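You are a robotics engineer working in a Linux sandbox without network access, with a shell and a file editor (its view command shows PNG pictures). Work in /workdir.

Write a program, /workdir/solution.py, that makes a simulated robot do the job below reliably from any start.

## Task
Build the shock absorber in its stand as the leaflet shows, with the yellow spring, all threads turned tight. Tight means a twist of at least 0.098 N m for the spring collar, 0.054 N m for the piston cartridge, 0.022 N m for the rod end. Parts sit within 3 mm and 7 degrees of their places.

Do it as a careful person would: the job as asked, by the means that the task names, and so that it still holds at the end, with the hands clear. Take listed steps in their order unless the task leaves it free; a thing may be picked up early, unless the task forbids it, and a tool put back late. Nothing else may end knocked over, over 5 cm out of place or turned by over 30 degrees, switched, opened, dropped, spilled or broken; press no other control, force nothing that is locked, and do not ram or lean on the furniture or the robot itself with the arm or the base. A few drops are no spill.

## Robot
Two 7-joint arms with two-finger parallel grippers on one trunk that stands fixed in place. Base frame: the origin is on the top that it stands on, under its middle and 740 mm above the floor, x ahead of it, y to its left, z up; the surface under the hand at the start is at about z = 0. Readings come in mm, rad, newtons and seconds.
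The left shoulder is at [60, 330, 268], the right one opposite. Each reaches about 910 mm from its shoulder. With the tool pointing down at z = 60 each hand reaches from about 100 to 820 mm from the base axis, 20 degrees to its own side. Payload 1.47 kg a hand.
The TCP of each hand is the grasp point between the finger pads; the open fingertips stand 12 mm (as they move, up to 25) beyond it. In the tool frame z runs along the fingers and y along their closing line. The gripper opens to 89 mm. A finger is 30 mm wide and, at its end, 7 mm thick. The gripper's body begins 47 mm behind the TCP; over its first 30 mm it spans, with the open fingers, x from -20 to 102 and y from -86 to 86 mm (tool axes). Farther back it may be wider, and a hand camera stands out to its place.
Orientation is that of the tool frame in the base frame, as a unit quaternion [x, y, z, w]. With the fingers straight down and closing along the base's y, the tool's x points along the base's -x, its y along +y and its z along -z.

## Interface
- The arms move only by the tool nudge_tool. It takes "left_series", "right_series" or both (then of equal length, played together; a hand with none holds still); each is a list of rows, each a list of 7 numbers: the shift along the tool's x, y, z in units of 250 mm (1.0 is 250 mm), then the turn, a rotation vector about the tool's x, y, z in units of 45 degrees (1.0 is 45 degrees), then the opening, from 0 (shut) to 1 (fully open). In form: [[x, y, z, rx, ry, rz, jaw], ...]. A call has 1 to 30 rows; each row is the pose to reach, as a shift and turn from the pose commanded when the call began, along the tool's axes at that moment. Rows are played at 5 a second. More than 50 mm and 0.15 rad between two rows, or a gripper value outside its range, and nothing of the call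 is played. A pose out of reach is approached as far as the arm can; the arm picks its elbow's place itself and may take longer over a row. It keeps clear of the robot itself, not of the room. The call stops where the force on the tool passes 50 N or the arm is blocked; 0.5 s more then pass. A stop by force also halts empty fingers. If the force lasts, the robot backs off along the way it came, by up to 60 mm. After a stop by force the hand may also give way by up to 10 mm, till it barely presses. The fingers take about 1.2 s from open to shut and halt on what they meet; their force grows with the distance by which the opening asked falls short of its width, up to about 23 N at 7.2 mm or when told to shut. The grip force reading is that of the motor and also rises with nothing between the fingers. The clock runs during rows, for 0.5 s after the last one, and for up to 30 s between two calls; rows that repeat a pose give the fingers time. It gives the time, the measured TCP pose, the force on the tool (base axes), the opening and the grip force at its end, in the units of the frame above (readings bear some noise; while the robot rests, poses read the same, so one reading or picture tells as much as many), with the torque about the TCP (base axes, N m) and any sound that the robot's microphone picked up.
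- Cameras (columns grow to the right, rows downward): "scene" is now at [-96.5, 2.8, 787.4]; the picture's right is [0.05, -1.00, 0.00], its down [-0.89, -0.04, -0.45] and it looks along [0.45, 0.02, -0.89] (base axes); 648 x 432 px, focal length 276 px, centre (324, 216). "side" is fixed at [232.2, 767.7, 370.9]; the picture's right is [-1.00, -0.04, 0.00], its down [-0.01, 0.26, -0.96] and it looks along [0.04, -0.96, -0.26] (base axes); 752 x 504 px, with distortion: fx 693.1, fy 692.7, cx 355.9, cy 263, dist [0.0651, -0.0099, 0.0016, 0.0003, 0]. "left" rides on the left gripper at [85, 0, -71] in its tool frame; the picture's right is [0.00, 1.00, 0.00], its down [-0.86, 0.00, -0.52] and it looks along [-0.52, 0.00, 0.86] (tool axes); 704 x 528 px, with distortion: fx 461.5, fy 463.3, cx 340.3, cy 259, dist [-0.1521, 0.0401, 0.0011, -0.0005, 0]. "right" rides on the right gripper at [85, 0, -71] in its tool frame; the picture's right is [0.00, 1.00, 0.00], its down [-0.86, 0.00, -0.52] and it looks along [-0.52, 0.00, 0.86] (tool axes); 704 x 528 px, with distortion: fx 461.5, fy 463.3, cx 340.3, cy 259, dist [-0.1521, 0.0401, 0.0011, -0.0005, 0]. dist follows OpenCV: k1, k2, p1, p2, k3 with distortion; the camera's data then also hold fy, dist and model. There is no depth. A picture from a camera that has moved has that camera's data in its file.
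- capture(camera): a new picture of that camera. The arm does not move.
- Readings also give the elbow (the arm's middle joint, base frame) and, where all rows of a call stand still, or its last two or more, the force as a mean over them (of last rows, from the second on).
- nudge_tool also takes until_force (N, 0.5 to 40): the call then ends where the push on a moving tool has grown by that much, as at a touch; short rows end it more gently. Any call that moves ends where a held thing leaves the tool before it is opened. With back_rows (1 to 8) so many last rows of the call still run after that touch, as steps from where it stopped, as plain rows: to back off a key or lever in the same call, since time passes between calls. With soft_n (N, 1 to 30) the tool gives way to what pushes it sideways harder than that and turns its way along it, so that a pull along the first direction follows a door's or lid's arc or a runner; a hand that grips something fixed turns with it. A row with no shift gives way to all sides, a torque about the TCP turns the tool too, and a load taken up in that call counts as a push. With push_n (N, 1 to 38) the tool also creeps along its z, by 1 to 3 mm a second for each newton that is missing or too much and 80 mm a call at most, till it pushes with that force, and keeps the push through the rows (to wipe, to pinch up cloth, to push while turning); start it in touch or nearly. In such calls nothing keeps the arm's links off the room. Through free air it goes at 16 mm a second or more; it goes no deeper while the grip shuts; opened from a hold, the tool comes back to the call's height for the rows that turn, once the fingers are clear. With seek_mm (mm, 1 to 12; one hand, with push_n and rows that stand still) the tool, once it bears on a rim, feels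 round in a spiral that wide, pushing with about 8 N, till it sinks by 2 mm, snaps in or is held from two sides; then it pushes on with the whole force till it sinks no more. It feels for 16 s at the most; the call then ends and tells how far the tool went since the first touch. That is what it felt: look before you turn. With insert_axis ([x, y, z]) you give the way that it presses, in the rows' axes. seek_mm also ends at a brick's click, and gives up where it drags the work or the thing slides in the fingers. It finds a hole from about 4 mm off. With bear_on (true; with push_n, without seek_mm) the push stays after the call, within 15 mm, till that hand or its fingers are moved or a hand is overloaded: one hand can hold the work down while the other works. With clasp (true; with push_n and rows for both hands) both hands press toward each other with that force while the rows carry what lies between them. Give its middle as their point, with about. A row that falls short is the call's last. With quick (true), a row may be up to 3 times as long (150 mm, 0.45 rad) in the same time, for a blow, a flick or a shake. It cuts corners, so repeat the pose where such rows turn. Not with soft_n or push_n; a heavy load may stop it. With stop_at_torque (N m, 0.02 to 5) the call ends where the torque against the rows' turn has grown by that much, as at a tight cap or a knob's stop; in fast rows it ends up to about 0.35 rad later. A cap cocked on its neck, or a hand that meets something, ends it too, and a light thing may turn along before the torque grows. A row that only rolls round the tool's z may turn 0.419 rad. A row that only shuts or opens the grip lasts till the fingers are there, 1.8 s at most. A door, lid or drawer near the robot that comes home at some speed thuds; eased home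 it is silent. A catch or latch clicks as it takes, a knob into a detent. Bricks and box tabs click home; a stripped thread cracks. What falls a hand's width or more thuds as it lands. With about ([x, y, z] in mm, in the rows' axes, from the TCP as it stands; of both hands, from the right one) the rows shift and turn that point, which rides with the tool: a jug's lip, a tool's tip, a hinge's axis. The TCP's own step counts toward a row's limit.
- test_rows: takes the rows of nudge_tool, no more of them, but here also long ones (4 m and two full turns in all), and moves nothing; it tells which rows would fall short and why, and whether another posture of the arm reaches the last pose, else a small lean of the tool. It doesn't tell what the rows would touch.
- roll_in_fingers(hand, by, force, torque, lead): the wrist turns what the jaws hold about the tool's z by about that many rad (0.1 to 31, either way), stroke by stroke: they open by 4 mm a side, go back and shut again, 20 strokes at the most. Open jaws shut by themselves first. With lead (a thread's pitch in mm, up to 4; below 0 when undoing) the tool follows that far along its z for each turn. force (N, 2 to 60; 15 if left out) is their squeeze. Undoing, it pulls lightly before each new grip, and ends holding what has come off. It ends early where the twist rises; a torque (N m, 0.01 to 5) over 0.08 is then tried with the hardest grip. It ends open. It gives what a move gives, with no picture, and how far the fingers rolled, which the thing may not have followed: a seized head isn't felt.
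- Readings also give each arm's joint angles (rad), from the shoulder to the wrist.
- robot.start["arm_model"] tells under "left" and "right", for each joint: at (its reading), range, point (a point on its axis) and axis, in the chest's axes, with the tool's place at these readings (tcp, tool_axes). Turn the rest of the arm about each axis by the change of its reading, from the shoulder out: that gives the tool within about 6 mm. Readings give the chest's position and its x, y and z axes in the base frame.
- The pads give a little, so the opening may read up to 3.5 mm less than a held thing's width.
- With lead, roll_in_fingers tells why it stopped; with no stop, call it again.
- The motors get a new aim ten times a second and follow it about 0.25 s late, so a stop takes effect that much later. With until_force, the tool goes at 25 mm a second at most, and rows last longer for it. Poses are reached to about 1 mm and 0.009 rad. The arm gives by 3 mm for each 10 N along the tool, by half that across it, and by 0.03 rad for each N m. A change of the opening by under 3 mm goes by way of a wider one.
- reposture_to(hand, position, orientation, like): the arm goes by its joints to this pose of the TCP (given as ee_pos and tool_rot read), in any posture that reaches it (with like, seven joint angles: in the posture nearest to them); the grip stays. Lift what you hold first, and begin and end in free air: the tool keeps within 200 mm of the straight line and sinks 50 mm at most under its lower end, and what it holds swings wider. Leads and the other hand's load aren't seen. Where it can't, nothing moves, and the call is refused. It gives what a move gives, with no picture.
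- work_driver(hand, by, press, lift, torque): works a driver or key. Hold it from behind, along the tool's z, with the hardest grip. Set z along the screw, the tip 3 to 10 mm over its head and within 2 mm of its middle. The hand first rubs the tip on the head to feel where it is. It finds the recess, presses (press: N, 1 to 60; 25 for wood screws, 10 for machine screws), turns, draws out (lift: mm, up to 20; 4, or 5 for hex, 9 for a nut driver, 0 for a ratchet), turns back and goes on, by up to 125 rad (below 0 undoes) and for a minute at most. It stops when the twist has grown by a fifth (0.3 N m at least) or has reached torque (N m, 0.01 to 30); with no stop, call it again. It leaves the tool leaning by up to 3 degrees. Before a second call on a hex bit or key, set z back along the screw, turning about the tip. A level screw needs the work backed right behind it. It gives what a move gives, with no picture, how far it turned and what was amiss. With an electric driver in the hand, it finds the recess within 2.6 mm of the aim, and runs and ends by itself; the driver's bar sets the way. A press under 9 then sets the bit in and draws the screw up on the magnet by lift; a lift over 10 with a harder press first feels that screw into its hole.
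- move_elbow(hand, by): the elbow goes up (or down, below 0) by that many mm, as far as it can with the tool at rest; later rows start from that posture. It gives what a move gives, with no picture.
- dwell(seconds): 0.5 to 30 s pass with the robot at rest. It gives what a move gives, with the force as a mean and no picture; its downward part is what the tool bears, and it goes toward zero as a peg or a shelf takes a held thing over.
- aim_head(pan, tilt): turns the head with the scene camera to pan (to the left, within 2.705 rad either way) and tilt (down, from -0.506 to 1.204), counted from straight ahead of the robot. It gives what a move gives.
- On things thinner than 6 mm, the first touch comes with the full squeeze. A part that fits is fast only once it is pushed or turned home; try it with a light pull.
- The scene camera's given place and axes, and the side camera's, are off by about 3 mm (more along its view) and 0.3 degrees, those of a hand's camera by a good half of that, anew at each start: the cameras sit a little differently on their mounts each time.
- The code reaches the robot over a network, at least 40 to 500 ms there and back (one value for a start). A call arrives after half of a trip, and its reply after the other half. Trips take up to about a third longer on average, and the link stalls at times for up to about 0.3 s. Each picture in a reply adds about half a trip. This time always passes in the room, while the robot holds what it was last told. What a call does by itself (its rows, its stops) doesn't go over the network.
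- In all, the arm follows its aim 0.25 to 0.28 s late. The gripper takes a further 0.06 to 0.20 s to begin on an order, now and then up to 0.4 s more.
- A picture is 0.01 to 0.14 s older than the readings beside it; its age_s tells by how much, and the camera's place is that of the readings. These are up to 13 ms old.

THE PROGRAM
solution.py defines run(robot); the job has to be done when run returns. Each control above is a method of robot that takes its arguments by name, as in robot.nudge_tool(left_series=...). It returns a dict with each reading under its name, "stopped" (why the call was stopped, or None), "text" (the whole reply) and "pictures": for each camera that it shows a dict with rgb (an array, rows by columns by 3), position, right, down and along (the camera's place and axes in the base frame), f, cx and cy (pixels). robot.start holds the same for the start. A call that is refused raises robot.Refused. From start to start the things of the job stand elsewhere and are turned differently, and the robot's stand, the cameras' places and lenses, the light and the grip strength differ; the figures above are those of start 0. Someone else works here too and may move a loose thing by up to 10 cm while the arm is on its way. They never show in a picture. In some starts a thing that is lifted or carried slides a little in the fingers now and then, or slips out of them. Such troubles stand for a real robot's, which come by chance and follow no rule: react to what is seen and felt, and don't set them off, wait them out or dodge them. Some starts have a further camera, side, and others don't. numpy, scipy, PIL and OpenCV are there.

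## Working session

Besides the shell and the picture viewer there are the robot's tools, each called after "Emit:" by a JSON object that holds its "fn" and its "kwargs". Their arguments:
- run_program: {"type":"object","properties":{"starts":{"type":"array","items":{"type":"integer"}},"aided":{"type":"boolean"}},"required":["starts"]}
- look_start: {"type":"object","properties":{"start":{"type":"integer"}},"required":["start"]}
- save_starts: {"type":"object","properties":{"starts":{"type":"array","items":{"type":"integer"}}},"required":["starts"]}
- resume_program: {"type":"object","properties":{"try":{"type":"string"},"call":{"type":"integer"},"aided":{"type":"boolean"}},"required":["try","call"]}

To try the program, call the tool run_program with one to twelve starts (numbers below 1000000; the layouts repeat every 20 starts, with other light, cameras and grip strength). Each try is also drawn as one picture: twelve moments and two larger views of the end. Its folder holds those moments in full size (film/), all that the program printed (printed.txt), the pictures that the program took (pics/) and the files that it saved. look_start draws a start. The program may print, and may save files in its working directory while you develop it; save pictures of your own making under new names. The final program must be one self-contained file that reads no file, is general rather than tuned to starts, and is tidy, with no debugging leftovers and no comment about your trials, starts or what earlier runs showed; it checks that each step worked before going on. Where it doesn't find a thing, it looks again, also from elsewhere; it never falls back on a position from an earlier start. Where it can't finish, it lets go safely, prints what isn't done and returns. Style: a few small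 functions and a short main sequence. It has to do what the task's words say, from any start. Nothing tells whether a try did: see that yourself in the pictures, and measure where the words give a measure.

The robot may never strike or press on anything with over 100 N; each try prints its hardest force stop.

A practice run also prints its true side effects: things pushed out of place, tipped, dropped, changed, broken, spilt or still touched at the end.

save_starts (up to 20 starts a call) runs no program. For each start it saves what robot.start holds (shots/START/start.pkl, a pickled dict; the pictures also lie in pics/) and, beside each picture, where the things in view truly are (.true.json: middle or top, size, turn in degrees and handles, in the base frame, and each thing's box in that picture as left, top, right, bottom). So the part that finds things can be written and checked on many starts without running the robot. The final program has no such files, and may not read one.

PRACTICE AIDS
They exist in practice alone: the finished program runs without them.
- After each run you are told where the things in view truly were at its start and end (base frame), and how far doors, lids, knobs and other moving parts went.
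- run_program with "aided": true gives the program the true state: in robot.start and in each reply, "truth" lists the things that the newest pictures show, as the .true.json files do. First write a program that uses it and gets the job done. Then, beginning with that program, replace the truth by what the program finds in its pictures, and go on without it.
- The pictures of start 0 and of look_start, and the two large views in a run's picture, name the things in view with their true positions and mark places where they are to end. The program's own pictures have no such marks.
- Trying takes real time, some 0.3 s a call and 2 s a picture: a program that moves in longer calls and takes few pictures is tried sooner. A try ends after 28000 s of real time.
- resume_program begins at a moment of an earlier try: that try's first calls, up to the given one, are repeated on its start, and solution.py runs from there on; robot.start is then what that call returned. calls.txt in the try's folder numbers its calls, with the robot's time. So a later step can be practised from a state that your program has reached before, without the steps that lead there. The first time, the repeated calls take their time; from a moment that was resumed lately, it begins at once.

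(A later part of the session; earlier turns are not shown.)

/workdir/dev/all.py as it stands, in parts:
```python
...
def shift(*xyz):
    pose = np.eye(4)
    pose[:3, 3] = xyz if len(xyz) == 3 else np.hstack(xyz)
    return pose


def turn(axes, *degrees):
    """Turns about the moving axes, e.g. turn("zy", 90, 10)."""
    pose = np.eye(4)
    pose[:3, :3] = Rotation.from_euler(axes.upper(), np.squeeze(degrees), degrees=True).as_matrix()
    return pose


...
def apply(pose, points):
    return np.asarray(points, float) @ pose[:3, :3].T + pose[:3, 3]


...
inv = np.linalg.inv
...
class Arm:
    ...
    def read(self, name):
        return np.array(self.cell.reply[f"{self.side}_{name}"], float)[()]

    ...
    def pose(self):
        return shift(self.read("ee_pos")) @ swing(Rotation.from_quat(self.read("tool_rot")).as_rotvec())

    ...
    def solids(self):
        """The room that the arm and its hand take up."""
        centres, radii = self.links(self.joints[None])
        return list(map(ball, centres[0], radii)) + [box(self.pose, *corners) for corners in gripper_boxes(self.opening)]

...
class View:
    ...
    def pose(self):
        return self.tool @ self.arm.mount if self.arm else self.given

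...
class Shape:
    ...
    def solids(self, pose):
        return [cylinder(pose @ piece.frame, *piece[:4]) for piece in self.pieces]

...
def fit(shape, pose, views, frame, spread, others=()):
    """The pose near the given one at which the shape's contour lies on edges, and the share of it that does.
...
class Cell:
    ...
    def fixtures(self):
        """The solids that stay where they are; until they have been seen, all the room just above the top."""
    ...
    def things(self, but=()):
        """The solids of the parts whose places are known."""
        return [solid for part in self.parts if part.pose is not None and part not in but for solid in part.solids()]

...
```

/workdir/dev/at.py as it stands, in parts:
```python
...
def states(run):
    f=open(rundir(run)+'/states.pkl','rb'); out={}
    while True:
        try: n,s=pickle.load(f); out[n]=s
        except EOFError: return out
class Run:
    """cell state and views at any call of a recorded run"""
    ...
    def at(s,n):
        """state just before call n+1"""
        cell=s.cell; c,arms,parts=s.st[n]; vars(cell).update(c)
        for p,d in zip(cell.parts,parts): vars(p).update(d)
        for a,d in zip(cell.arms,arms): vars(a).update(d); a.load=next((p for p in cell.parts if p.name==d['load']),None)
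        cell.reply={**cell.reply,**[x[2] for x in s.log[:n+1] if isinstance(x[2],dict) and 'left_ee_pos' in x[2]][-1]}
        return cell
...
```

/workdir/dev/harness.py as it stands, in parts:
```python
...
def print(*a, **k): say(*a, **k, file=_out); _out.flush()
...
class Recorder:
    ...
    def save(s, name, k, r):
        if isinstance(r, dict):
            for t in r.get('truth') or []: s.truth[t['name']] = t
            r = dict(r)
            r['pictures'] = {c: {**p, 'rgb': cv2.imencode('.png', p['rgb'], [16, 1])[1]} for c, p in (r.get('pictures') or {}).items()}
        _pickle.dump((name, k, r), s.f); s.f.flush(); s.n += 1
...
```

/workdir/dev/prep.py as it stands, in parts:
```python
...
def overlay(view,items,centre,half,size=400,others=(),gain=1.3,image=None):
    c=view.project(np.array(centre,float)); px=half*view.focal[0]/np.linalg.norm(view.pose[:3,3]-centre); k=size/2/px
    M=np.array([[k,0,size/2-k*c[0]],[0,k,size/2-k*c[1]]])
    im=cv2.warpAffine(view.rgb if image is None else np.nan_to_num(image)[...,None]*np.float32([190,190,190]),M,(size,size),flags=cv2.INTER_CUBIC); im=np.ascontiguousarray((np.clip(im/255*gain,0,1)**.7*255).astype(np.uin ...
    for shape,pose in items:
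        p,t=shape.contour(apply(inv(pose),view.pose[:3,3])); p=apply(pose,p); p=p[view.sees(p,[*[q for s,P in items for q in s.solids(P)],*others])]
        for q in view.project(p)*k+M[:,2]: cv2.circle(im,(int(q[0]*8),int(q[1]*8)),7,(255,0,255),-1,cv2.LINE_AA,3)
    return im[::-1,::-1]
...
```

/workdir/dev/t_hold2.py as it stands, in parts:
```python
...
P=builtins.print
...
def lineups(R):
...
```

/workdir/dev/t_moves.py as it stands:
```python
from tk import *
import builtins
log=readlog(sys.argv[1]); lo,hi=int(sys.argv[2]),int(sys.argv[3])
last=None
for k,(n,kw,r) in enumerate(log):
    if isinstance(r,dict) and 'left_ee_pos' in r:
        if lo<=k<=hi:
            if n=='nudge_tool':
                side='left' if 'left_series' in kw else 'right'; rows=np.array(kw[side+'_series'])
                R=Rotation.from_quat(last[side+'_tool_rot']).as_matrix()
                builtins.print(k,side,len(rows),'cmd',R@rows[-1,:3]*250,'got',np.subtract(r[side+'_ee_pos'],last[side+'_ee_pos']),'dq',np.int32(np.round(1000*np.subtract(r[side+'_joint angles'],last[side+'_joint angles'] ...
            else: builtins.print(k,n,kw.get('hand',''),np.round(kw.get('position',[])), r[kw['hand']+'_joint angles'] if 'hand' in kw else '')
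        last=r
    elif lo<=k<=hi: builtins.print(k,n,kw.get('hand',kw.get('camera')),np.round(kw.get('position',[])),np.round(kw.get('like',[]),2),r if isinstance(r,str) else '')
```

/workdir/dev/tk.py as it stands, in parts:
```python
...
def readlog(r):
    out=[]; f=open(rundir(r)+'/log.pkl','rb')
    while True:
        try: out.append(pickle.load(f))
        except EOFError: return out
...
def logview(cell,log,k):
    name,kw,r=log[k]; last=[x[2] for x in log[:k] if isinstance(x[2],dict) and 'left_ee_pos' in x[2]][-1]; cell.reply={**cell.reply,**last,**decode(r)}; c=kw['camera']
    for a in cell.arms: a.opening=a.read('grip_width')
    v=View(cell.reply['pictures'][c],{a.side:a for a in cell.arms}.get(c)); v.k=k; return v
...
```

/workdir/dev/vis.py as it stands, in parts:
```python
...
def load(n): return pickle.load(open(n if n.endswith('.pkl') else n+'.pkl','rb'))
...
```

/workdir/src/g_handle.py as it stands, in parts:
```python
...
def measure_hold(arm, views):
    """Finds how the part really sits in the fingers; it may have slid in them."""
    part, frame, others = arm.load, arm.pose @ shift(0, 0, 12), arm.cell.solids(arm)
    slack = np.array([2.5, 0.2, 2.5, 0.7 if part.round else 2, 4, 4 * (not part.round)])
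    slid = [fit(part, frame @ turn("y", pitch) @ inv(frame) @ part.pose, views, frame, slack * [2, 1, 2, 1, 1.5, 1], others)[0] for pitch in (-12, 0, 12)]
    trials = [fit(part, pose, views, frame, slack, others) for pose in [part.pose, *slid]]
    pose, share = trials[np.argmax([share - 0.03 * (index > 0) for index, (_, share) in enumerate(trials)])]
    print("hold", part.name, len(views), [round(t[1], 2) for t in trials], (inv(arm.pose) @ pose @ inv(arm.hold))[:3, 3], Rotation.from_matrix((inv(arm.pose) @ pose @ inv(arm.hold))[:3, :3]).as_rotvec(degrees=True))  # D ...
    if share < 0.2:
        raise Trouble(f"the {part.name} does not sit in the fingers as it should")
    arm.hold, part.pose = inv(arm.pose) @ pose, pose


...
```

```bash
cd /workdir && python - <<'EOF'
p='src/g_handle.py'; s=open(p).read()
s=s.replace('''    slack = np.array([2.5, 0.2, 2.5, 0.7 if part.round else 2, 4, 4 * (not part.round)])
    slid = [fit(part, frame @ turn("y", pitch) @ inv(frame) @ part.pose, views, frame, slack * [2, 1, 2, 1, 1.5, 1], others)[0] for pitch in (-12, 0, 12)]
''','''    slack = np.array([1.5, 0.5, 1.5, 0.7 if part.round else 2, 2, 4 * (not part.round)])
    slid = [fit(part, frame @ turn("y", pitch) @ inv(frame) @ part.pose, views, frame, slack * [3, 1, 3, 1, 3, 1], others)[0] for pitch in (-12, 0, 12)]
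''').replace("share - 0.03 * (index > 0)","share - 0.05 * (index > 0)")
open(p,'w').write(s)
EOF
cat > dev/t_hold3.py <<'EOF'
from t_hold2 import *
for run in sys.argv[2:]:
    R=Run(run)
    for ks in lineups(R):
        cell=R.at(ks[-1]); vs=[logview(cell,R.log,k) for k in ks]; cell=R.at(ks[-1]); arm=next(a for a in cell.arms if a.load); part=arm.load
        if not any(part.name.startswith(n) for n in sys.argv[1].split(',')): continue
        measure_hold.__globals__['print']=lambda *a:P(run[4:],ks[-1],*a[1:],flush=True)
        try: measure_hold(arm,vs)
        except Trouble as t: P(t)
EOF
cd dev; (OMP_NUM_THREADS=1 python t_hold3.py bump,rod,piston,spring 023_start10 023_start14 023_start9 023_start3 > /tmp/a1.txt 2>&1 & OMP_NUM_THREADS=1 python t_hold3.py bump,rod,piston,spring 023_start0 023_start4 023_start1 023_start16 > /tmp/a2.txt 2>&1; wait); sort -k3,4 /tmp/a1.txt /tmp/a2.txt | cut -c1-140
```

```text
start0 309 bump stop 3 [0.55, 0.46, 0.58, 0.57] [ 0.12 -0.01 -1.81] [ 0.03 -0.23  0.  ]
start1 317 bump stop 3 [0.45, 0.37, 0.58, 0.52] [-1.29 -0.16 -0.16] [ 0.    2.89 -0.  ]
start10 394 bump stop 3 [0.49, 0.33, 0.61, 0.66] [-2.56  0.28 -2.31] [-0.06  5.75 -0.01]
start14 296 bump stop 3 [0.46, 0.48, 0.5, 0.47] [ 0.47  0.24 -1.  ] [ 0.02  0.13 -0.  ]
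start16 336 bump stop 3 [0.45, 0.36, 0.52, 0.32] [-1.18 -0.31 -0.12] [0.05 2.63 0.  ]
start4 306 bump stop 3 [0.57, 0.34, 0.6, 0.6] [-0.71  0.12 -0.71] [-0.06 -0.08  0.  ]
start9 331 bump stop 3 [0.48, 0.38, 0.5, 0.47] [ 0.1  -0.11 -0.95] [ 0.07 -0.04 -0.  ]
start0 243 piston cartridge 3 [0.56, 0.54, 0.54, 0.54] [-0.05  0.17  1.11] [0.09 0.19 0.  ]
start1 252 piston cartridge 3 [0.46, 0.46, 0.45, 0.29] [ 0.38 -0.21  0.49] [-0.13 -0.46 -0.  ]
start10 308 piston cartridge 3 [0.54, 0.47, 0.54, 0.37] [0.41 0.3  3.73] [ 0.06 -0.01 -0.  ]
start14 236 piston cartridge 3 [0.51, 0.51, 0.51, 0.5] [0.34 0.26 0.13] [ 0.22 -0.29 -0.  ]
start16 259 piston cartridge 3 [0.49, 0.37, 0.48, 0.49] [-0.37 -0.37  0.73] [0.06 0.31 0.  ]
start3 270 piston cartridge 3 [0.5, 0.48, 0.47, 0.32] [0.24 0.1  0.05] [0.05 0.02 0.  ]
start4 237 piston cartridge 3 [0.58, 0.58, 0.58, 0.55] [ 0.15  0.2  -0.1 ] [ 0.25 -0.12  0.  ]
start9 267 piston cartridge 3 [0.51, 0.36, 0.5, 0.51] [-0.42  0.11 -0.46] [0.01 0.32 0.  ]
start0 498 rod end 3 [0.46, 0.34, 0.46, 0.47] [-0.35 -0.03 -1.53] [ 0.33  0.74 -0.31]
start0 513 rod end 3 [0.46, 0.37, 0.47, 0.47] [-0.26  0.08  0.18] [ 0.17  0.18 -0.53]
start0 533 rod end 3 [0.45, 0.37, 0.46, 0.44] [ 0.11  0.12 -0.16] [-0.09 -0.11 -0.24]
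start0 553 rod end 3 [0.46, 0.38, 0.46, 0.45] [ 0.07  0.04 -0.07] [0.02 0.19 0.1 ]
start0 573 rod end 3 [0.46, 0.37, 0.45, 0.38] [ 0.21 -0.09 -0.1 ] [-0.22 -0.54  0.27]
start0 620 rod end 3 [0.4, 0.35, 0.4, 0.36] [ 0.02 -0.11  1.01] [-0.28  0.18 -0.22]
start0 640 rod end 3 [0.37, 0.3, 0.38, 0.35] [-0.16 -0.3  -0.01] [-0.79  0.27  0.39]
start0 658 rod end 3 [0.37, 0.33, 0.35, 0.33] [-0.26 -0.08  0.02] [0.15 0.06 0.63]
start1 589 rod end 3 [0.27, 0.28, 0.28, 0.27] [ 0.1  -0.14 -0.66] [-0.16  0.14 -0.08]
start10 667 rod end 3 [0.39, 0.25, 0.4, 0.27] [-0.08 -0.03  0.  ] [-0.1   0.05  0.06]
start10 686 rod end 3 [0.4, 0.47, 0.43, 0.22] [ 3.73 -0.04 -0.02] [-0.25 -5.92  1.11]
start4 528 rod end 1 [0.63, 0.52, 0.67, 0.32] [0.05 0.02 0.02] [ 0.34 -0.18  0.43]
start9 642 rod end 3 [0.64, 0.36, 0.64, 0.45] [-0.38  0.   -0.56] [-0.39 -0.28  0.66]
start9 685 rod end 3 [0.64, 0.41, 0.63, 0.51] [-0.24 -0.04  0.11] [-0.65 -0.18 -0.11]
start9 730 rod end 3 [0.58, 0.5, 0.57, 0.45] [-0.33  0.17  0.1 ] [ 0.43  0.2  -0.12]
start9 778 rod end 3 [0.48, 0.45, 0.47, 0.45] [ 0.06  0.   -0.42] [-0.19 -0.22 -0.05]
start0 179 spring collar 3 [0.6, 0.62, 0.6, 0.61] [ 0.17 -0.16 -0.51] [-0.01  0.57 -0.  ]
start1 179 spring collar 3 [0.54, 0.52, 0.55, 0.54] [-0.17  0.01  0.02] [0.05 0.65 0.  ]
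start10 244 spring collar 3 [0.65, 0.64, 0.66, 0.67] [-0.27  0.15 -0.25] [-0.09  0.1  -0.  ]
start14 171 spring collar 3 [0.6, 0.61, 0.59, 0.6] [ 0.1  -0.24  0.  ] [-0.23 -0.9  -0.  ]
start16 176 spring collar 3 [0.48, 0.47, 0.5, 0.49] [ 0.29 -0.33 -0.37] [-0.07  0.27  0.  ]
start3 178 spring collar 3 [0.55, 0.5, 0.54, 0.55] [ 1.65  0.08 -2.13] [-0.06 -0.12 -0.  ]
start4 177 spring collar 3 [0.61, 0.61, 0.61, 0.61] [ 0.04 -0.   -0.38] [-0.02 -0.07 -0.  ]
start9 178 spring collar 3 [0.56, 0.55, 0.56, 0.54] [-0.39  0.12  0.46] [0.04 0.9  0.  ]
start0 438 spring cup 3 [0.47, 0.49, 0.48, 0.47] [ 0.28  0.04 -0.46] [-0.05 -1.06 -0.  ]
start1 520 spring cup 1 [0.63, 0.56, 0.6, 0.61] [-0.13 -0.03  0.16] [ 0.03 -0.22  0.  ]
start1 529 spring cup 1 [0.62, 0.55, 0.61, 0.6] [ 0.13 -0.02 -0.  ] [ 0.   -0.33 -0.  ]
start10 526 spring cup 1 [0.68, 0.56, 0.7, 0.67] [0.05 0.02 0.04] [-0.   -0.17  0.  ]
start4 473 spring cup 3 [0.57, 0.59, 0.57, 0.59] [ 0.55 -0.1  -0.09] [ 0.05  0.27 -0.  ]
start9 584 spring cup 3 [0.55, 0.56, 0.57, 0.5] [-0.06 -0.17 -0.57] [ 0.09  0.75 -0.  ]
```

```bash
cd /workdir && grep -A70 '===== rod end' runs/023_start0/out.txt | cut -c1-170 | head -64; cd dev; python t_moves.py 023_start10 345 356 | cut -c1-200
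```

```text
===== rod end 464 986.2
close rod end [(1.64, [390.7, 168.0, -0.0], 0)] [0.94, 0.86] TRUE [391, 168, 13] tilt 0 yaw 89
approach rod end left pitch 0 lean 0 in tool [ 0.   0.  36.5] 14.5 0.18
last look 0.68 0.92 [ 0.11 -0.13  0.  ]
[485] closed left t 1022.0 [390.9, 168.3, 35.7] F [0.2, 1.1, 0.0] T [0.0, -0.01, -0.02] w 14.7 22.8 
hold rod end 3 [0.39, 0.34, 0.37, 0.35] [-0.34  0.07 -1.67] [ 0.48  1.26 -0.52]
axis [0.26, 0.5, 0.53] [ 0.24  0.2  19.99] [ -1.32  -6.58 139.38]
[502] above left t 1052.4 [287.3, -92.7, 177.6] F [0.2, 0.1, -0.6] T [0.01, -0.01, 0.0] w 14.7 23.1 
[  0.27  -0.16 142.83]
[503] entered left t 1054.5 [289.2, -92.2, 175.1] F [-0.6, 0.3, 2.1] T [-0.02, 0.01, 0.02] w 14.7 22.5 stopped in row 7 (left hand): the force on the tool changed by as m
[  2.13   0.2  140.28]
hold rod end 3 [0.4, 0.26, 0.39, 0.41] [-0.11  0.08  0.06] [ 0.68  0.45 -0.79]
axis [0.22, 0.5, 0.53] [ 0.46  0.48 19.93] [ -0.84  -8.45 139.19]
[522] above left t 1082.2 [287.7, -95.1, 176.9] F [0.7, 0.9, 0.0] T [-0.01, -0.02, 0.0] w 14.7 22.5 
[  0.04   0.25 142.31]
[523] entered left t 1084.0 [289.0, -95.6, 174.8] F [0.3, 0.3, 1.0] T [0.01, -0.02, 0.0] w 14.7 22.6 stopped in row 5 (left hand): the force on the tool changed by as muc
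[  1.31  -0.4  140.24]
hold rod end 3 [0.43, 0.3, 0.44, 0.41] [-0.05 -0.   -0.07] [-0.12  0.4   0.82]
axis [0.2, 0.52, 0.53] [ 0.07  0.49 20.11] [ -0.98  -8.62 139.35]
[542] above left t 1111.5 [288.2, -94.9, 177.1] F [0.3, 1.2, -0.4] T [-0.02, -0.01, 0.01] w 14.7 22.9 
[  0.73   0.43 142.38]
[543] entered left t 1113.4 [288.3, -95.8, 174.9] F [0.0, 0.8, 1.3] T [0.0, 0.0, -0.02] w 14.7 22.7 stopped in row 6 (left hand): the force on the tool changed by as much
[  0.82  -0.64 140.26]
hold rod end 3 [0.44, 0.33, 0.43, 0.41] [-0.14  0.01 -0.01] [0.21 0.6  0.46]
axis [0.22, 0.57, 0.56] [ 0.19  0.67 19.94] [ -0.84  -8.52 139.18]
[562] above left t 1142.8 [287.0, -95.4, 176.7] F [0.0, 0.4, 0.4] T [-0.04, -0.01, -0.01] w 14.7 22.9 
[ -0.57   0.12 142.23]
[563] entered left t 1144.6 [287.0, -96.3, 174.7] F [-0.1, 1.1, 1.2] T [0.01, -0.05, 0.05] w 14.7 22.7 stopped in row 5 (left hand): the force on the tool changed by as m
[ -0.59  -0.93 140.3 ]
hold rod end 3 [0.4, 0.33, 0.42, 0.36] [ 0.03 -0.01 -0.01] [ 0.01 -0.11  0.46]
axis [0.22, 0.57, 0.58] [ 0.11  0.62 20.07] [ -0.99  -8.76 139.29]
[576] above left t 1165.2 [287.1, -95.6, 176.7] F [0.0, 0.1, 0.8] T [0.02, 0.04, 0.02] w 14.7 22.8 
[ -0.3    0.22 142.12]
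[577] entered left t 1167.2 [286.5, -94.7, 174.4] F [0.0, 0.6, 1.3] T [0.0, 0.04, 0.02] w 14.7 23.0 stopped in row 7 (left hand): the force on the tool changed by as much
[ -0.92   0.94 139.76]
Trying again: the rod end does not go on.
===== rod end 588 1192.2
close rod end [(1.63, [258.1, 73.6, 8.9], 0)] [1.07, 0.64, 0.21] TRUE [258, 74, 22] tilt 0 yaw 75
approach rod end left pitch 0 lean 0 in tool [ 0.  0. 32.] 14.5 0.0
last look 0.78 0.74 [ 0.16  0.11 -0.  ]
[607] closed left t 1225.5 [258.0, 73.5, 40.3] F [-0.1, -0.1, 0.2] T [-0.02, 0.03, 0.01] w 14.9 23.1 
hold rod end 3 [0.3, 0.26, 0.32, 0.26] [ 0.08 -0.02  0.96] [ 0.16  0.79 -1.24]
axis [0.23, 0.53, 0.54] [ 0.2   0.69 20.17] [ -0.83  -8.94 139.38]
[629] above left t 1260.0 [288.2, -95.1, 174.0] F [-0.4, -0.7, 0.4] T [-0.01, -0.02, 0.02] w 14.4 22.4 
[ -0.21   0.43 141.9 ]
[630] entered left t 1261.8 [287.5, -95.8, 172.1] F [0.1, -0.2, 0.4] T [0.03, 0.0, 0.0] w 14.4 22.9 stopped in row 6 (left hand): the force on the tool changed by as much
[ -0.93  -0.43 140.07]
hold rod end 3 [0.35, 0.24, 0.36, 0.23] [-0.03 -0.12 -0.04] [-0.48  0.69 -0.77]
axis [0.23, 0.58, 0.58] [ 0.07  0.38 20.01] [ -1.04  -9.22 139.22]
[647] above left t 1288.6 [288.1, -95.5, 174.0] F [-0.7, 0.2, 0.0] T [0.01, 0.01, 0.01] w 14.4 22.9 
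[  0.01   0.15 142.11]
[648] entered left t 1290.6 [288.3, -95.1, 171.1] F [0.1, -0.7, -1.4] T [-0.09, 0.05, -0.04] w 14.9 23.4 stopped in row 7 (left hand): the force on the tool changed by as
[  0.18   0.31 139.18]
hold rod end 3 [0.34, 0.3, 0.34, 0.29] [-0.27  0.02 -0.14] [-0.11  0.22  1.04]
axis [0.24, 0.37, 0.55] [-0.18  0.58 20.13] [  1.85  -9.85 139.26]
[667] above left t 1318.6 [291.8, -96.0, 174.9] F [0.2, 0.0, -0.1] T [0.03, 0.0, 0.0] w 14.9 22.4 
[  0.47   0.91 143.11]
[668] entered left t 1321.0 [291.2, -97.1, 169.2] F [-0.7, -0.6, 1.2] T [-0.04, 0.02, 0.0] w 14.9 22.8 stopped in row 8 (left hand): the force on the tool changed by as m
[ -0.04  -0.94 137.52]
[669] upright left t 1323.4 [289.2, -83.9, 169.6] F [-1.2, -0.6, 0.0] T [-0.04, 0.02, -0.02] w 14.9 23.4 
[669] low left t 1323.4 [289.2, -83.9, 169.6] F [-1.2, -0.6, 0.0] T [-0.04, 0.02, -0.02] w 14.9 23.4 
[  0.2    0.01 137.4 ] 137.0
[670] low left t 1325.1 [289.7, -83.9, 169.6] F [-0.3, -0.2, 0.9] T [-0.1, 0.0, 0.01] w 14.9 22.9 stopped in row 5 (left hand): the force on the tool changed by as much a
[  0.7   -0.05 137.4 ] 137.0
345 right 2 cmd [0. 0. 0.] got [ 0.   0.2 -0.1] dq [ 0  0  0  0  0 -2  2] Fz 0.1 
346 capture right [] [] 
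347 right 2 cmd [0. 0. 0.] got [0. 0. 0.] dq [0 0 0 0 0 0 0] Fz -0.2 
348 reposture_to right [ 404. -160.   95.] [0.443, -0.058, 0.017, 2.536, 0.0, 0.661, 0.068]
349 right 2 cmd [-0. -0. -0.] got [0.  0.  0.4] dq [0 0 0 0 0 2 2] Fz -0.3 
350 capture right [] [] 
351 right 3 cmd [  0.11  -0.07 -47.1 ] got [  1.2   0.8 -49.5] dq [  -3  142    2   23   -5 -164    3] Fz -0.3 
352 right 2 cmd [-0.79 -0.35  1.75] got [-1.2 -0.2  2.4] dq [  0 -11   2   3   0   7   2] Fz -0.2 
353 right 5 cmd [  0.82   0.33 -14.65] got [  0.6   0.5 -13.7] dq [  0  44   0   0  -2 -45   2] Fz 0.9 STOP
354 left 2 cmd [0. 0. 0.] got [0. 0. 0.] dq [0 0 0 0 0 0 0] Fz -0.1 
355 right 2 cmd [0. 0. 0.] got [-0.1  0.   0. ] dq [0 0 0 0 0 0 0] Fz -0.2 
356 right 2 cmd [0. 0. 0.] got [ 0.   0.  -0.1] dq [0 0 0 0 0 0 0] Fz 0.3 
```

```bash
cd /workdir/dev && cat > t_hold.py <<'EOF'
from t_hold2 import *
R=Run(sys.argv[1]); k=int(sys.argv[2])   # k = last capture of the line-up
ks=next(ks for ks in lineups(R) if ks[-1]==k)
cell=R.at(k); vs=[logview(cell,R.log,j) for j in ks]; cell=R.at(k); arm=next(a for a in cell.arms if a.load); part=arm.load
before=part.pose.copy(); o=cell.solids(arm)
near=fit(part,before,vs,arm.pose@shift(0,0,12),[1.5,.5,1.5,.7,2,0],o)[0]
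measure_hold(arm,vs); after=part.pose
c=apply(before,part.cloud[part.cloud[:,2]<14]).mean(0)
save('m.png',[overlay(v,it,c,16,380,o) for it in ([],[(part,near)],[(part,after)]) for v in vs],len(vs))
EOF
OMP_NUM_THREADS=1 python t_hold.py 023_start10 394
```

```text
(no output)
```

View /workdir/dev/m.png

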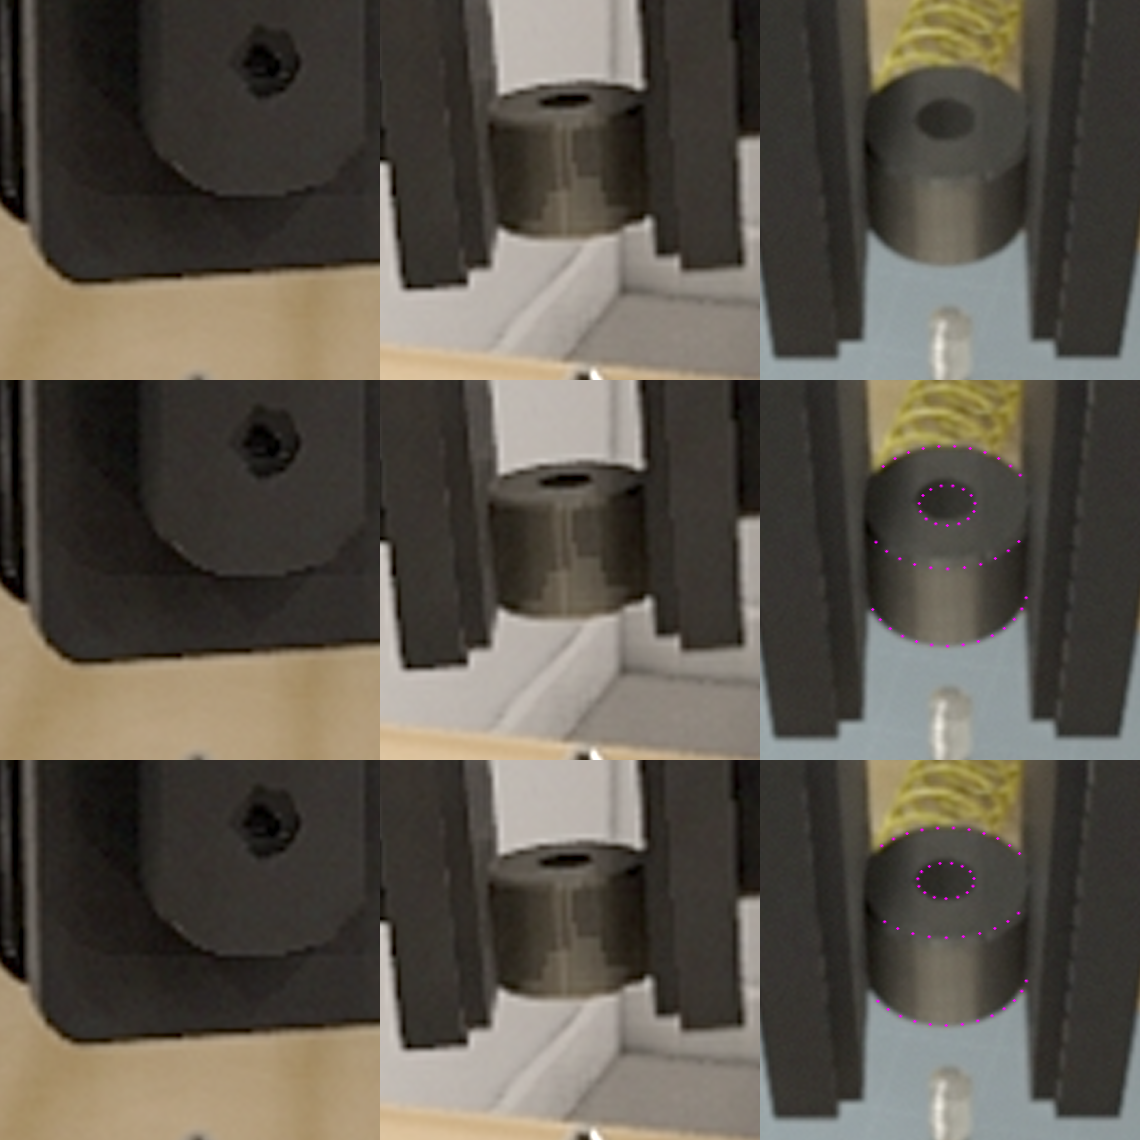

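```bash
cd /workdir && python - <<'EOF'
p='src/g_handle.py'; s=open(p).read()
s=s.replace('''    part, frame, others = arm.load, arm.pose @ shift(0, 0, 12), arm.cell.solids(arm)
''','''    part, frame = arm.load, arm.pose @ shift(0, 0, 12)
    others = arm.cell.fixtures() + arm.cell.things(but=[part])
''')
open(p,'w').write(s)
EOF
cd dev; sed -i 's/o=cell.solids(arm)/o=cell.fixtures()+cell.things([part])/' t_hold.py; (OMP_NUM_THREADS=1 python t_hold3.py bump,rod,piston,spring,shock,yell 023_start10 023_start14 023_start9 023_start3 > /tmp/a1.txt 2>&1 & OMP_NUM_THREADS=1 python t_hold3.py bump,rod,piston,spring,shock,yell 023_start0 023_start4 023_start1 023_start16 > /tmp/a2.txt 2>&1; wait); sort -k3,4 /tmp/a1.txt /tmp/a2.txt | cut -c1-140 | grep -v 'collar\|piston'; python t_hold.py 023_start10 394; grep -n -B2 -A8 "def line_up" ../runs/023_start10/*.py | head -20
```

```text
start0 309 bump stop 3 [0.55, 0.47, 0.57, 0.56] [ 0.12 -0.01 -1.81] [ 0.03 -0.23  0.  ]
start1 317 bump stop 3 [0.45, 0.41, 0.5, 0.48] [ 0.16 -0.04 -0.76] [ 0.01  0.46 -0.  ]
start10 394 bump stop 3 [0.5, 0.38, 0.59, 0.6] [-1.66  0.31 -2.96] [-0.04  4.68 -0.  ]
start14 296 bump stop 3 [0.46, 0.48, 0.5, 0.47] [ 0.47  0.24 -1.  ] [ 0.02  0.13 -0.  ]
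start16 336 bump stop 3 [0.44, 0.31, 0.46, 0.31] [-0.38 -0.13 -0.36] [ 0.03  0.24 -0.  ]
start4 306 bump stop 3 [0.57, 0.34, 0.6, 0.6] [-0.71  0.12 -0.71] [-0.06 -0.08  0.  ]
start9 331 bump stop 3 [0.48, 0.38, 0.5, 0.47] [ 0.1  -0.11 -0.95] [ 0.07 -0.04 -0.  ]
start0 498 rod end 3 [0.47, 0.35, 0.47, 0.48] [-0.34 -0.04 -1.55] [ 0.28  0.75 -0.32]
start0 513 rod end 3 [0.47, 0.36, 0.46, 0.48] [-0.25  0.08  0.18] [ 0.16  0.14 -0.5 ]
start0 533 rod end 3 [0.46, 0.36, 0.46, 0.44] [ 0.09  0.15 -0.16] [-0.01 -0.14 -0.2 ]
start0 553 rod end 3 [0.46, 0.38, 0.46, 0.4] [ 0.07  0.04 -0.07] [0.02 0.19 0.1 ]
start0 573 rod end 3 [0.46, 0.36, 0.45, 0.38] [ 0.21 -0.09 -0.1 ] [-0.22 -0.46  0.27]
start0 620 rod end 3 [0.4, 0.34, 0.39, 0.36] [ 0.02 -0.11  1.01] [-0.28  0.18 -0.22]
start0 640 rod end 3 [0.37, 0.3, 0.38, 0.35] [-0.15 -0.33 -0.01] [-0.81  0.26  0.59]
start0 658 rod end 3 [0.39, 0.33, 0.36, 0.34] [-0.23  0.   -0.04] [0.15 0.09 0.73]
start1 589 rod end 3 [0.27, 0.28, 0.28, 0.28] [ 0.1  -0.14 -0.66] [-0.16  0.14 -0.08]
start10 667 rod end 3 [0.35, 0.25, 0.36, 0.27] [-0.08  0.06  0.04] [ 0.27 -0.01 -0.23]
start10 686 rod end 3 [0.38, 0.4, 0.39, 0.35] [ 0.59 -0.13 -0.28] [-0.36 -0.26 -0.57]
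start4 528 rod end 1 [0.63, 0.52, 0.67, 0.32] [0.05 0.02 0.02] [ 0.34 -0.18  0.43]
start9 642 rod end 3 [0.52, 0.36, 0.52, 0.45] [-0.54  0.12 -0.62] [-0.32  0.06  0.59]
start9 685 rod end 3 [0.55, 0.42, 0.54, 0.49] [-0.4   0.04  0.18] [-0.68 -0.06 -0.35]
start9 730 rod end 3 [0.5, 0.44, 0.5, 0.46] [-0.39  0.21  0.17] [ 0.4   0.19 -0.52]
start9 778 rod end 3 [0.48, 0.45, 0.47, 0.45] [ 0.06  0.   -0.42] [-0.19 -0.22 -0.05]
start0 120 shock body 3 [0.52, 0.51, 0.52, 0.52] [ 0.09  0.04 -0.29] [0.15 0.56 1.6 ]
start0 92 shock body 3 [0.57, 0.57, 0.56, 0.56] [-0.07  0.01 -0.02] [-0.02  0.38 -1.51]
start1 120 shock body 3 [0.45, 0.45, 0.45, 0.45] [0.14 0.03 0.22] [-0.72  1.29 -0.57]
start1 93 shock body 3 [0.55, 0.55, 0.54, 0.55] [ 0.08 -0.01 -0.02] [ 0.04 -0.07 -0.32]
start10 120 shock body 3 [0.56, 0.57, 0.57, 0.56] [0.42 0.19 0.09] [-0.05 -0.35  1.12]
start10 93 shock body 3 [0.56, 0.55, 0.55, 0.54] [-0.33  0.02 -0.06] [-0.03  0.36 -0.24]
start14 115 shock body 3 [0.55, 0.55, 0.54, 0.54] [ 0.26 -0.25  0.63] [-0.08  0.02  0.4 ]
start14 93 shock body 3 [0.66, 0.66, 0.66, 0.66] [-0.05  0.22  0.02] [ 0.24 -0.01 -1.07]
start16 116 shock body 3 [0.49, 0.28, 0.48, 0.49] [ 0.39 -0.48  0.04] [-0.32 -0.26 -0.1 ]
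start16 92 shock body 3 [0.54, 0.55, 0.55, 0.54] [-0.49 -0.02  0.35] [-0.03  0.46 -0.45]
start3 116 shock body 3 [0.49, 0.5, 0.5, 0.47] [-0.2   0.07  0.5 ] [0.25 0.52 1.1 ]
start3 94 shock body 3 [0.43, 0.43, 0.45, 0.42] [-0.06  0.04 -0.07] [ 0.04 -0.07 -0.27]
start4 117 shock body 3 [0.56, 0.56, 0.55, 0.54] [-0.    0.05 -0.31] [ 0.05  0.   -1.23]
start4 94 shock body 3 [0.56, 0.56, 0.54, 0.55] [-0.2   0.12  0.16] [ 0.08  0.24 -0.01]
start9 120 shock body 3 [0.53, 0.53, 0.52, 0.53] [-0.13  0.14  0.07] [-0.02 -0.21 -0.71]
start9 92 shock body 3 [0.57, 0.58, 0.56, 0.58] [-0.09 -0.05 -0.02] [ 0.07  0.   -1.45]
start0 438 spring cup 3 [0.48, 0.49, 0.5, 0.46] [ 0.19  0.11 -0.39] [-0.04 -1.07 -0.  ]
start1 520 spring cup 1 [0.63, 0.56, 0.6, 0.61] [-0.13 -0.03  0.16] [ 0.03 -0.22  0.  ]
start1 529 spring cup 1 [0.62, 0.55, 0.61, 0.6] [ 0.13 -0.02 -0.  ] [ 0.   -0.33 -0.  ]
start10 526 spring cup 1 [0.68, 0.56, 0.7, 0.67] [0.05 0.02 0.04] [-0.   -0.17  0.  ]
start4 473 spring cup 3 [0.57, 0.58, 0.57, 0.58] [ 0.55 -0.1  -0.09] [ 0.05  0.27 -0.  ]
start9 584 spring cup 3 [0.5, 0.51, 0.5, 0.46] [-0.02 -0.12 -0.58] [ 0.04  0.85 -0.  ]
start0 376 yellow spring 3 [0.32, 0.35, 0.34, 0.31] [ 0.53 -0.13 -0.47] [-0.06 -0.6  -0.  ]
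start1 373 yellow spring 3 [0.55, 0.55, 0.54, 0.54] [ 0.22 -0.12  0.11] [0.03 0.12 0.  ]
start1 394 yellow spring 3 [0.34, 0.3, 0.34, 0.36] [-0.89  0.06 -0.12] [0.16 1.3  0.  ]
start1 415 yellow spring 3 [0.31, 0.32, 0.32, 0.31] [ 0.31  0.15 -0.45] [0.21 0.23 0.  ]
start1 436 yellow spring 3 [0.33, 0.34, 0.34, 0.35] [ 0.08  0.18 -0.1 ] [0.06 0.25 0.  ]
start10 446 yellow spring 3 [0.51, 0.51, 0.5, 0.53] [-0.07 -0.01  0.05] [ 0.03 -0.02  0.  ]
start10 471 yellow spring 3 [0.39, 0.42, 0.41, 0.41] [0.3  0.15 0.72] [-0.15  0.1   0.  ]
start4 370 yellow spring 3 [0.33, 0.37, 0.36, 0.32] [-0.45  0.12 -0.74] [0.14 0.27 0.  ]
start9 397 yellow spring 3 [0.38, 0.41, 0.39, 0.38] [-0.89  0.03 -0.02] [0.38 1.19 0.  ]
1348-
1349-
1350:def line_up(cell, arm, level):
1351-    """Measures the held part and the shock absorber below it, around that height, with both hands' cameras."""
1352-    part, observer = arm.load, cell.other(arm)
1353-    points = np.vstack([apply(part.pose, part.cloud[part.cloud[:, 2] < 12][::2]), apply(cell.axis, grid([0], [0], level - np.arange(0, 30, 3)))])
1354-    observer.grip(FULL_OPENING)
1355-    views = cell.watch(observer, points, 2, (20, 35), but=[part, *cell.built]) + [cell.capture(arm)]
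1356-    observer.park()
1357-    measure_hold(arm, views)
1358-    measure_axis(cell, views)
```

```bash
cd /workdir/dev && cat t_moves.py; cat > t_stop.py <<'EOF'
from tk import *
rows=[]
for d in sorted(glob.glob('/workdir/runs/02[23]*')):
    log=readlog(d.split('/')[-1]); st={}
    f=open(d+'/states.pkl','rb')
    while True:
        try: n,s=pickle.load(f); st[n]=s
        except EOFError: break
    for k in range(2,len(log)-1):
        n,kw,r=log[k]; n2,kw2,r2=log[k+1]
        if n!='nudge_tool' or n2!='nudge_tool' or not isinstance(r,dict) or not isinstance(r2,dict): continue
        side='left' if 'left_series' in kw else 'right'
        if side+'_series' not in kw2 or r2['stopped'] or k-1 not in st or not st[k-1]: continue
        aim=st[k-1][1][side=='right']['aim']; Rm=aim[:3,:3]
        c1=Rm@np.array(kw[side+'_series'][-1][:3])*250; c2=Rm@np.array(kw2[side+'_series'][-1][:3])*250
        if np.hypot(*c1[:2])>0.12*abs(c1[2])+.3 or np.linalg.norm(c2)<3 or np.linalg.norm(c2)>20: continue
        p1=np.array(r[side+'_ee_pos']); p2=np.array(r2[side+'_ee_pos'])
        t=np.clip((p1-aim[:3,3])[2]/c1[2],0,1) if abs(c1[2])>1 else 1
        e1=(p1-aim[:3,3]-t*c1)[:2]; res=(p2-p1-c2)[:2]
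        rows.append((bool(r['stopped']),*e1,*res))
rows=np.array(rows,float)
for s in (0,1):
    a=rows[rows[:,0]==s]; e=a[:,1:3].ravel(); r=a[:,3:5].ravel()
    print('stopped' if s else 'free',len(a),'rms e',e.std(),'rms res',r.std(),'slope',(e@r)/(e@e),'rms e+res',(e+r).std())
EOF
python t_stop.py
```

```text
from tk import *
import builtins
log=readlog(sys.argv[1]); lo,hi=int(sys.argv[2]),int(sys.argv[3])
last=None
for k,(n,kw,r) in enumerate(log):
    if isinstance(r,dict) and 'left_ee_pos' in r:
        if lo<=k<=hi:
            if n=='nudge_tool':
                side='left' if 'left_series' in kw else 'right'; rows=np.array(kw[side+'_series'])
                R=Rotation.from_quat(last[side+'_tool_rot']).as_matrix()
                builtins.print(k,side,len(rows),'cmd',R@rows[-1,:3]*250,'got',np.subtract(r[side+'_ee_pos'],last[side+'_ee_pos']),'dq',np.int32(np.round(1000*np.subtract(r[side+'_joint angles'],last[side+'_joint angles']))),'Fz',r[side+'_ft_force'][2],'STOP' if r['stopped'] else '')
            else: builtins.print(k,n,kw.get('hand',''),np.round(kw.get('position',[])), r[kw['hand']+'_joint angles'] if 'hand' in kw else '')
        last=r
    elif lo<=k<=hi: builtins.print(k,n,kw.get('hand',kw.get('camera')),np.round(kw.get('position',[])),np.round(kw.get('like',[]),2),r if isinstance(r,str) else '')
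free 112 rms e 0.43252157514722495 rms res 0.5881784965565389 slope -0.8607273637437893 rms e+res 0.4583946217452959
stopped 14 rms e 0.6552287069539023 rms res 0.7582850467261036 slope -0.40550068129239275 rms e+res 0.8060215647383796
```

```bash
cd /workdir && grep -v '^\[ *-\?[0-9.]* \+-\?[0-9]' runs/023_start9/out.txt | cut -c1-190 | sed -n '/===== spring collar/,/===== piston/p;/===== yellow/,/===== spring cup/p' | grep -v '^\[.fingers' | head -90
```

```text
===== spring collar 147 261.8
close spring collar [(1.5, [355.6, 111.0, 6.7], 28)] [1.45] TRUE [356, 113, 10] tilt 27 yaw -38
approach spring collar left pitch 0 lean 28 in tool [ 0.   0.  26.4] 28.2 1.14
last look 0.58 0.81 [-0.    0.28 -0.  ]
[165] closed left t 289.6 [355.3, 123.8, 30.3] F [0.2, 0.4, -1.3] T [0.02, 0.0, 0.03] w 27.7 27.9 
hold spring collar 3 [0.46, 0.46, 0.46, 0.45] [-0.37 -0.01  0.5 ] [-0.    1.11  0.  ]
axis [0.54, 0.55, 0.56] [-0.15 -0.   19.77] [-0.35 -2.94 88.71]
[181] above left t 318.5 [287.9, -138.1, 117.9] F [-0.8, 0.2, -0.1] T [-0.02, -0.01, 0.01] w 27.7 27.5 
[182] entered left t 321.2 [287.3, -137.9, 109.6] F [-1.2, -0.8, -1.3] T [0.0, 0.02, 0.01] w 27.7 28.0 
[183] upright left t 322.5 [288.1, -133.3, 109.8] F [-0.1, -0.1, 0.5] T [0.02, 0.01, -0.01] w 27.7 28.0 
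[184] low left t 326.6 [288.3, -134.6, 72.6] F [-0.5, 1.1, -0.9] T [0.04, 0.0, -0.01] w 27.7 27.6 
[185] low left t 329.2 [289.1, -133.7, 69.0] F [-1.4, -0.3, 0.8] T [-0.01, 0.01, 0.01] w 27.7 28.4 stopped in row 10 (left hand): the force on the tool changed by as much as was asked; the 
[186] rolled left t 390.6 [288.3, -134.1, 69.1] F [0.1, 0.0, 0.5] T [-0.02, -0.01, 0.01] w 42.8 0.0 
[188] rolled left t 425.7 [288.1, -132.8, 72.6] F [-0.5, -1.1, 0.0] T [-0.1, -0.02, -0.01] w 18.6 28.0 the grip shut on nothing
Trying again: turning the spring collar ended: the grip shut on nothing.
axis [0.42, 0.43, 0.44] [ 0.16  1.09 19.7 ] [ 0.15  2.86 88.67]
inspect spring collar 3 [(0.5, 39.1), (0.49, 39.3), (0.17, 80.8), (0.17, 81.0)] [ 0.09 -0.14 39.07] TRUE [289, -133, 43] tilt 2 yaw 32
===== spring collar 203 446.0
approach spring collar right pitch 0 lean 1 in tool [ 0.  -0.  24.7] 28.2 0.6
[220] upright right t 473.4 [289.5, -133.9, 64.0] F [-1.9, 3.4, -0.6] T [0.11, 0.05, -0.02] w 28.0 28.2 
[220] low right t 473.4 [289.5, -133.9, 64.0] F [-1.9, 3.4, -0.6] T [0.11, 0.05, -0.02] w 28.0 28.2 
[221] low right t 474.5 [289.5, -133.9, 64.1] F [-1.4, 1.8, 0.5] T [0.09, 0.0, 0.03] w 28.0 28.0 
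[222] rolled right t 486.7 [288.8, -133.6, 63.8] F [0.8, 0.0, 0.3] T [0.02, -0.03, -0.01] w 43.1 0.0 the twist at the wrist rose to the torque asked for
[223] rolled right t 499.9 [288.4, -133.4, 63.9] F [-0.3, 0.7, -0.1] T [0.0, 0.01, 0.0] w 43.4 0.2 the twist at the wrist rose to the torque asked for
axis [0.37, 0.38, 0.36] [ 0.27  0.37 19.6 ] [ 0.07  3.77 88.51]
inspect spring collar 3 [(0.56, 39.0), (0.18, 47.2), (0.18, 47.4), (0.12, 82.7)] [-0.25 -0.03 39.04] TRUE [289, -133, 43] tilt 3 yaw 26
===== piston cartridge 235 515.3
===== yellow spring 356 816.2
close yellow spring [(1.63, [277.8, 67.2, 86.8], 180)] [] TRUE [278, 67, 48] tilt 0 yaw -87
approach yellow spring left pitch 0 lean 0 in tool [ 0. -0. 79.] 26 0.0
last look 0.73 0.89 [ 0.63 -0.09  0.  ]
[382] closed left t 857.9 [278.2, 66.0, 88.5] F [-0.6, -0.3, 0.6] T [0.01, 0.04, -0.02] w 25.7 27.8 
hold yellow spring 3 [0.39, 0.39, 0.38, 0.39] [-1.16  0.04  0.01] [0.41 1.52 0.  ]
axis [0.35, 0.56, 0.57] [ 0.01  0.   19.8 ] [ -0.49  -7.19 139.18]
[407] above left t 901.2 [286.8, -143.3, 182.1] F [0.0, -0.1, 0.4] T [0.01, -0.01, 0.01] w 25.7 28.1 
[408] entered left t 903.9 [286.5, -142.3, 173.2] F [0.9, 1.1, 0.2] T [0.01, 0.0, -0.02] w 25.7 27.8 
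[409] upright left t 905.8 [287.1, -133.3, 172.8] F [0.7, 0.2, -0.2] T [0.01, -0.02, -0.01] w 25.7 28.1 
[410] low left t 910.3 [286.5, -133.4, 130.2] F [-0.4, 0.0, -0.2] T [0.06, 0.0, 0.0] w 25.7 27.5 
[411] low left t 912.7 [286.6, -134.0, 126.9] F [-0.3, 0.9, 0.5] T [0.03, 0.06, 0.04] w 25.7 27.8 stopped in row 9 (left hand): the force on the tool changed by as much as was asked; the c
===== yellow spring 422 928.5
close yellow spring [] [] TRUE [290, -133, 86] tilt 1 yaw 91
survey yellow spring [(0.16, [346.0, -298.0, 113.0])]
survey yellow spring []
Trying again: the yellow spring is not to be seen.
axis [0.37, 0.37, 0.36] [-0.    0.09 20.03] [  0.04   2.27 139.61]
inspect yellow spring 3 [(0.5, 46.4), (0.48, 46.6), (0.31, 58.6), (0.28, 65.2)] [ 0.09  0.06 46.36] TRUE [290, -133, 86] tilt 1 yaw 91
===== spring cup 544 1111.5
```

```bash
cd /workdir && grep -v '^\[ *-\?[0-9.]* \+-\?[0-9]' runs/023_start9/out.txt | cut -c1-150 | sed -n '/===== rod end/,/===== straighten/p' | grep -v '^\[.fingers\|^axis\|^hold' | head -70
```

```text
===== rod end 610 1219.0
close rod end [(1.47, [211.6, 91.7, -0.4], 0)] [1.47, 0.87, 0.48] TRUE [211, 92, 13] tilt 0 yaw 66
approach rod end left pitch 0 lean 0 in tool [ 0.  -0.  36.5] 14.5 0.18
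last look 0.78 0.84 [-0.37  0.22  0.  ]
[629] closed left t 1256.5 [211.4, 91.5, 36.9] F [-0.4, -0.9, 0.4] T [-0.02, 0.01, -0.01] w 15.2 28.4 
Trying again: the right arm found no way to its place.
===== rod end 654 1307.1
close rod end [(1.66, [259.0, 26.4, 9.0], 0)] [1.02, 0.73, 0.1] TRUE [259, 27, 22] tilt 0 yaw -106
approach rod end left pitch 0 lean 0 in tool [ 0. -0. 32.] 14.5 0.0
last look 0.8 0.84 [-0.06 -0.18 -0.  ]
[671] closed left t 1334.0 [258.8, 26.4, 41.1] F [0.3, -0.1, 0.1] T [0.04, 0.02, -0.01] w 15.1 27.4 
Trying again: the right arm found no way to its place.
===== rod end 697 1387.8
close rod end [(1.65, [258.8, 26.0, 9.3], 0)] [1.08, 1.01, 0.78] TRUE [259, 26, 22] tilt 0 yaw 75
approach rod end left pitch 0 lean 0 in tool [ 0.  0. 32.] 14.5 0.0
last look 0.78 1.0 [ 0.07  0.16 -0.  ]
[716] closed left t 1420.7 [258.5, 25.7, 41.1] F [-0.6, 0.0, 0.0] T [-0.01, 0.03, 0.02] w 14.8 27.8 
Trying again: the right arm found no way to its place.
===== rod end 742 1471.4
close rod end [(1.63, [258.7, 25.5, 9.0], 0)] [1.1, 0.76] TRUE [259, 25, 22] tilt 0 yaw 75
approach rod end left pitch 0 lean 0 in tool [ 0.   0.  26.7] 10.6 0.27
last look 0.7 0.89 [ 0.15 -0.14 -0.  ]
[763] closed left t 1504.5 [258.9, 25.2, 35.2] F [0.6, -0.5, 0.3] T [0.0, -0.02, -0.02] w 10.7 27.7 
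[783] above left t 1541.6 [289.6, -126.4, 169.4] F [-0.4, -0.4, -0.2] T [-0.02, 0.03, -0.01] w 10.7 27.7 
[784] entered left t 1543.9 [289.9, -125.9, 162.4] F [0.1, -0.1, -1.1] T [-0.02, 0.05, -0.02] w 10.7 28.1 
[785] upright left t 1545.6 [289.2, -132.5, 163.0] F [-0.5, 0.0, 0.7] T [0.02, 0.01, 0.0] w 10.7 28.2 
[785] low left t 1545.6 [289.2, -132.5, 163.0] F [-0.5, 0.0, 0.7] T [0.02, 0.01, 0.0] w 10.7 28.2 
[786] low left t 1547.0 [289.2, -132.7, 163.0] F [0.9, 0.1, 1.7] T [0.04, 0.04, -0.01] w 10.7 27.1 stopped in row 4 (left hand): the force on the tool
[787] rolled left t 1609.4 [289.7, -132.9, 160.1] F [-0.3, -0.7, -0.7] T [0.0, 0.02, -0.01] w 18.2 0.1 
[790] rolled left t 1671.4 [290.2, -131.7, 158.8] F [0.6, 0.3, -0.4] T [-0.03, 0.0, 0.02] w 17.7 0.1 
[793] rolled left t 1694.0 [289.4, -134.3, 158.4] F [0.0, 0.0, -0.4] T [0.0, -0.02, 0.01] w 17.7 0.1 the twist at the wrist rose to the torque asked f
[794] rolled left t 1705.1 [289.7, -134.2, 158.2] F [0.3, -0.9, 0.8] T [-0.01, -0.03, 0.01] w 16.8 0.1 the twist at the wrist rose to the torque asked
inspect rod end 3 [(0.64, 132.5), (0.57, 132.6), (0.4, 132.6), (0.35, 132.6)] [  0.01  -0.29 132.5 ] TRUE [288, -142, 145] tilt 4 yaw -91
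===== straighten 807 1727.2 -2.0275444408760595 0.0
```

```bash
cd /workdir/dev && cat > t_chg.py <<'EOF'
# when did things move (aided runs)
from tk import *
for run in sys.argv[2:]:
    log=readlog(run); last={}
    for k,(n,kw,r) in enumerate(log):
        if isinstance(r,dict):
            for t in r.get('truth') or []:
                if any(t['name'].startswith(w) for w in sys.argv[1].split(',')):
                    key=(tuple(t['centre']),round(t['yaw']),t['tilt'])
                    if t['name'] in last and last[t['name']][1]!=key: print(run,t['name'],last[t['name']],'->',k,key)
                    last[t['name']]=(k,key)
    print(run,list(last))
EOF
python t_chg.py leaf,green,instr 023_start4 023_start10 023_start9; python t_moves.py 023_start9 411 423 | cut -c1-170
```

```text
023_start4 ['green spring']
023_start10 green spring (284, ((359.0, -219.0, 48.0), -90, 0)) -> 285 ((355.0, -221.0, 49.0), -89, 6)
023_start10 green spring (285, ((355.0, -221.0, 49.0), -89, 6)) -> 286 ((359.0, -219.0, 48.0), -89, 0)
023_start10 ['green spring']
023_start9 ['green spring']
411 left 11 cmd [ 0.01  0.01 -6.46] got [ 0.1 -0.6 -3.3] dq [ 0  7  0  2  0 -9  2] Fz 0.5 STOP
412 left 2 cmd [-0.  0. -0.] got [ 1.2  1.2 -0.4] dq [-3 -2  0  2  0 -1 -3] Fz 0.3 
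413 left 3 cmd [-1.71 -0.14 59.98] got [-2.  -1.1 59.6] dq [-11 -80  17 -75   9 155  -5] Fz 0.5 
414 left 2 cmd [-0.  0. -0.] got [ 0.   0.  -0.2] dq [0 0 0 0 0 0 0] Fz 0.0 
415 reposture_to left [ 286. -134.  260.] [1.031, 0.127, 0.103, 1.798, -0.042, 1.206, -2.253]
416 reposture_to left [ 242. -121.  164.] [1.14, 0.019, 0.161, 2.292, -0.581, 0.696, -1.672]
417 left 2 cmd [-0.  0. -0.] got [0.1 0.  0. ] dq [ 0  0  0 -2  2  0 -4] Fz 0.3 
418 capture left [] [] 
419 reposture_to left [ 242. -120.  260.] [1.286, -0.113, 0.037, 2.161, -0.447, 0.93, -1.834]
420 reposture_to left [ 255. -193.  149.] [1.398, 0.838, 0.007, 1.089, -0.424, 1.754, -0.649]
421 left 2 cmd [ 0. -0.  0.] got [ 0.2 -0.1  0.7] dq [ 0 -2  0  0  0  0 -2] Fz 0.1 
422 capture left [] [] 
423 left 2 cmd [ 0. -0.  0.] got [0.1 0.  0. ] dq [0 0 0 0 0 0 0] Fz 0.3 
```

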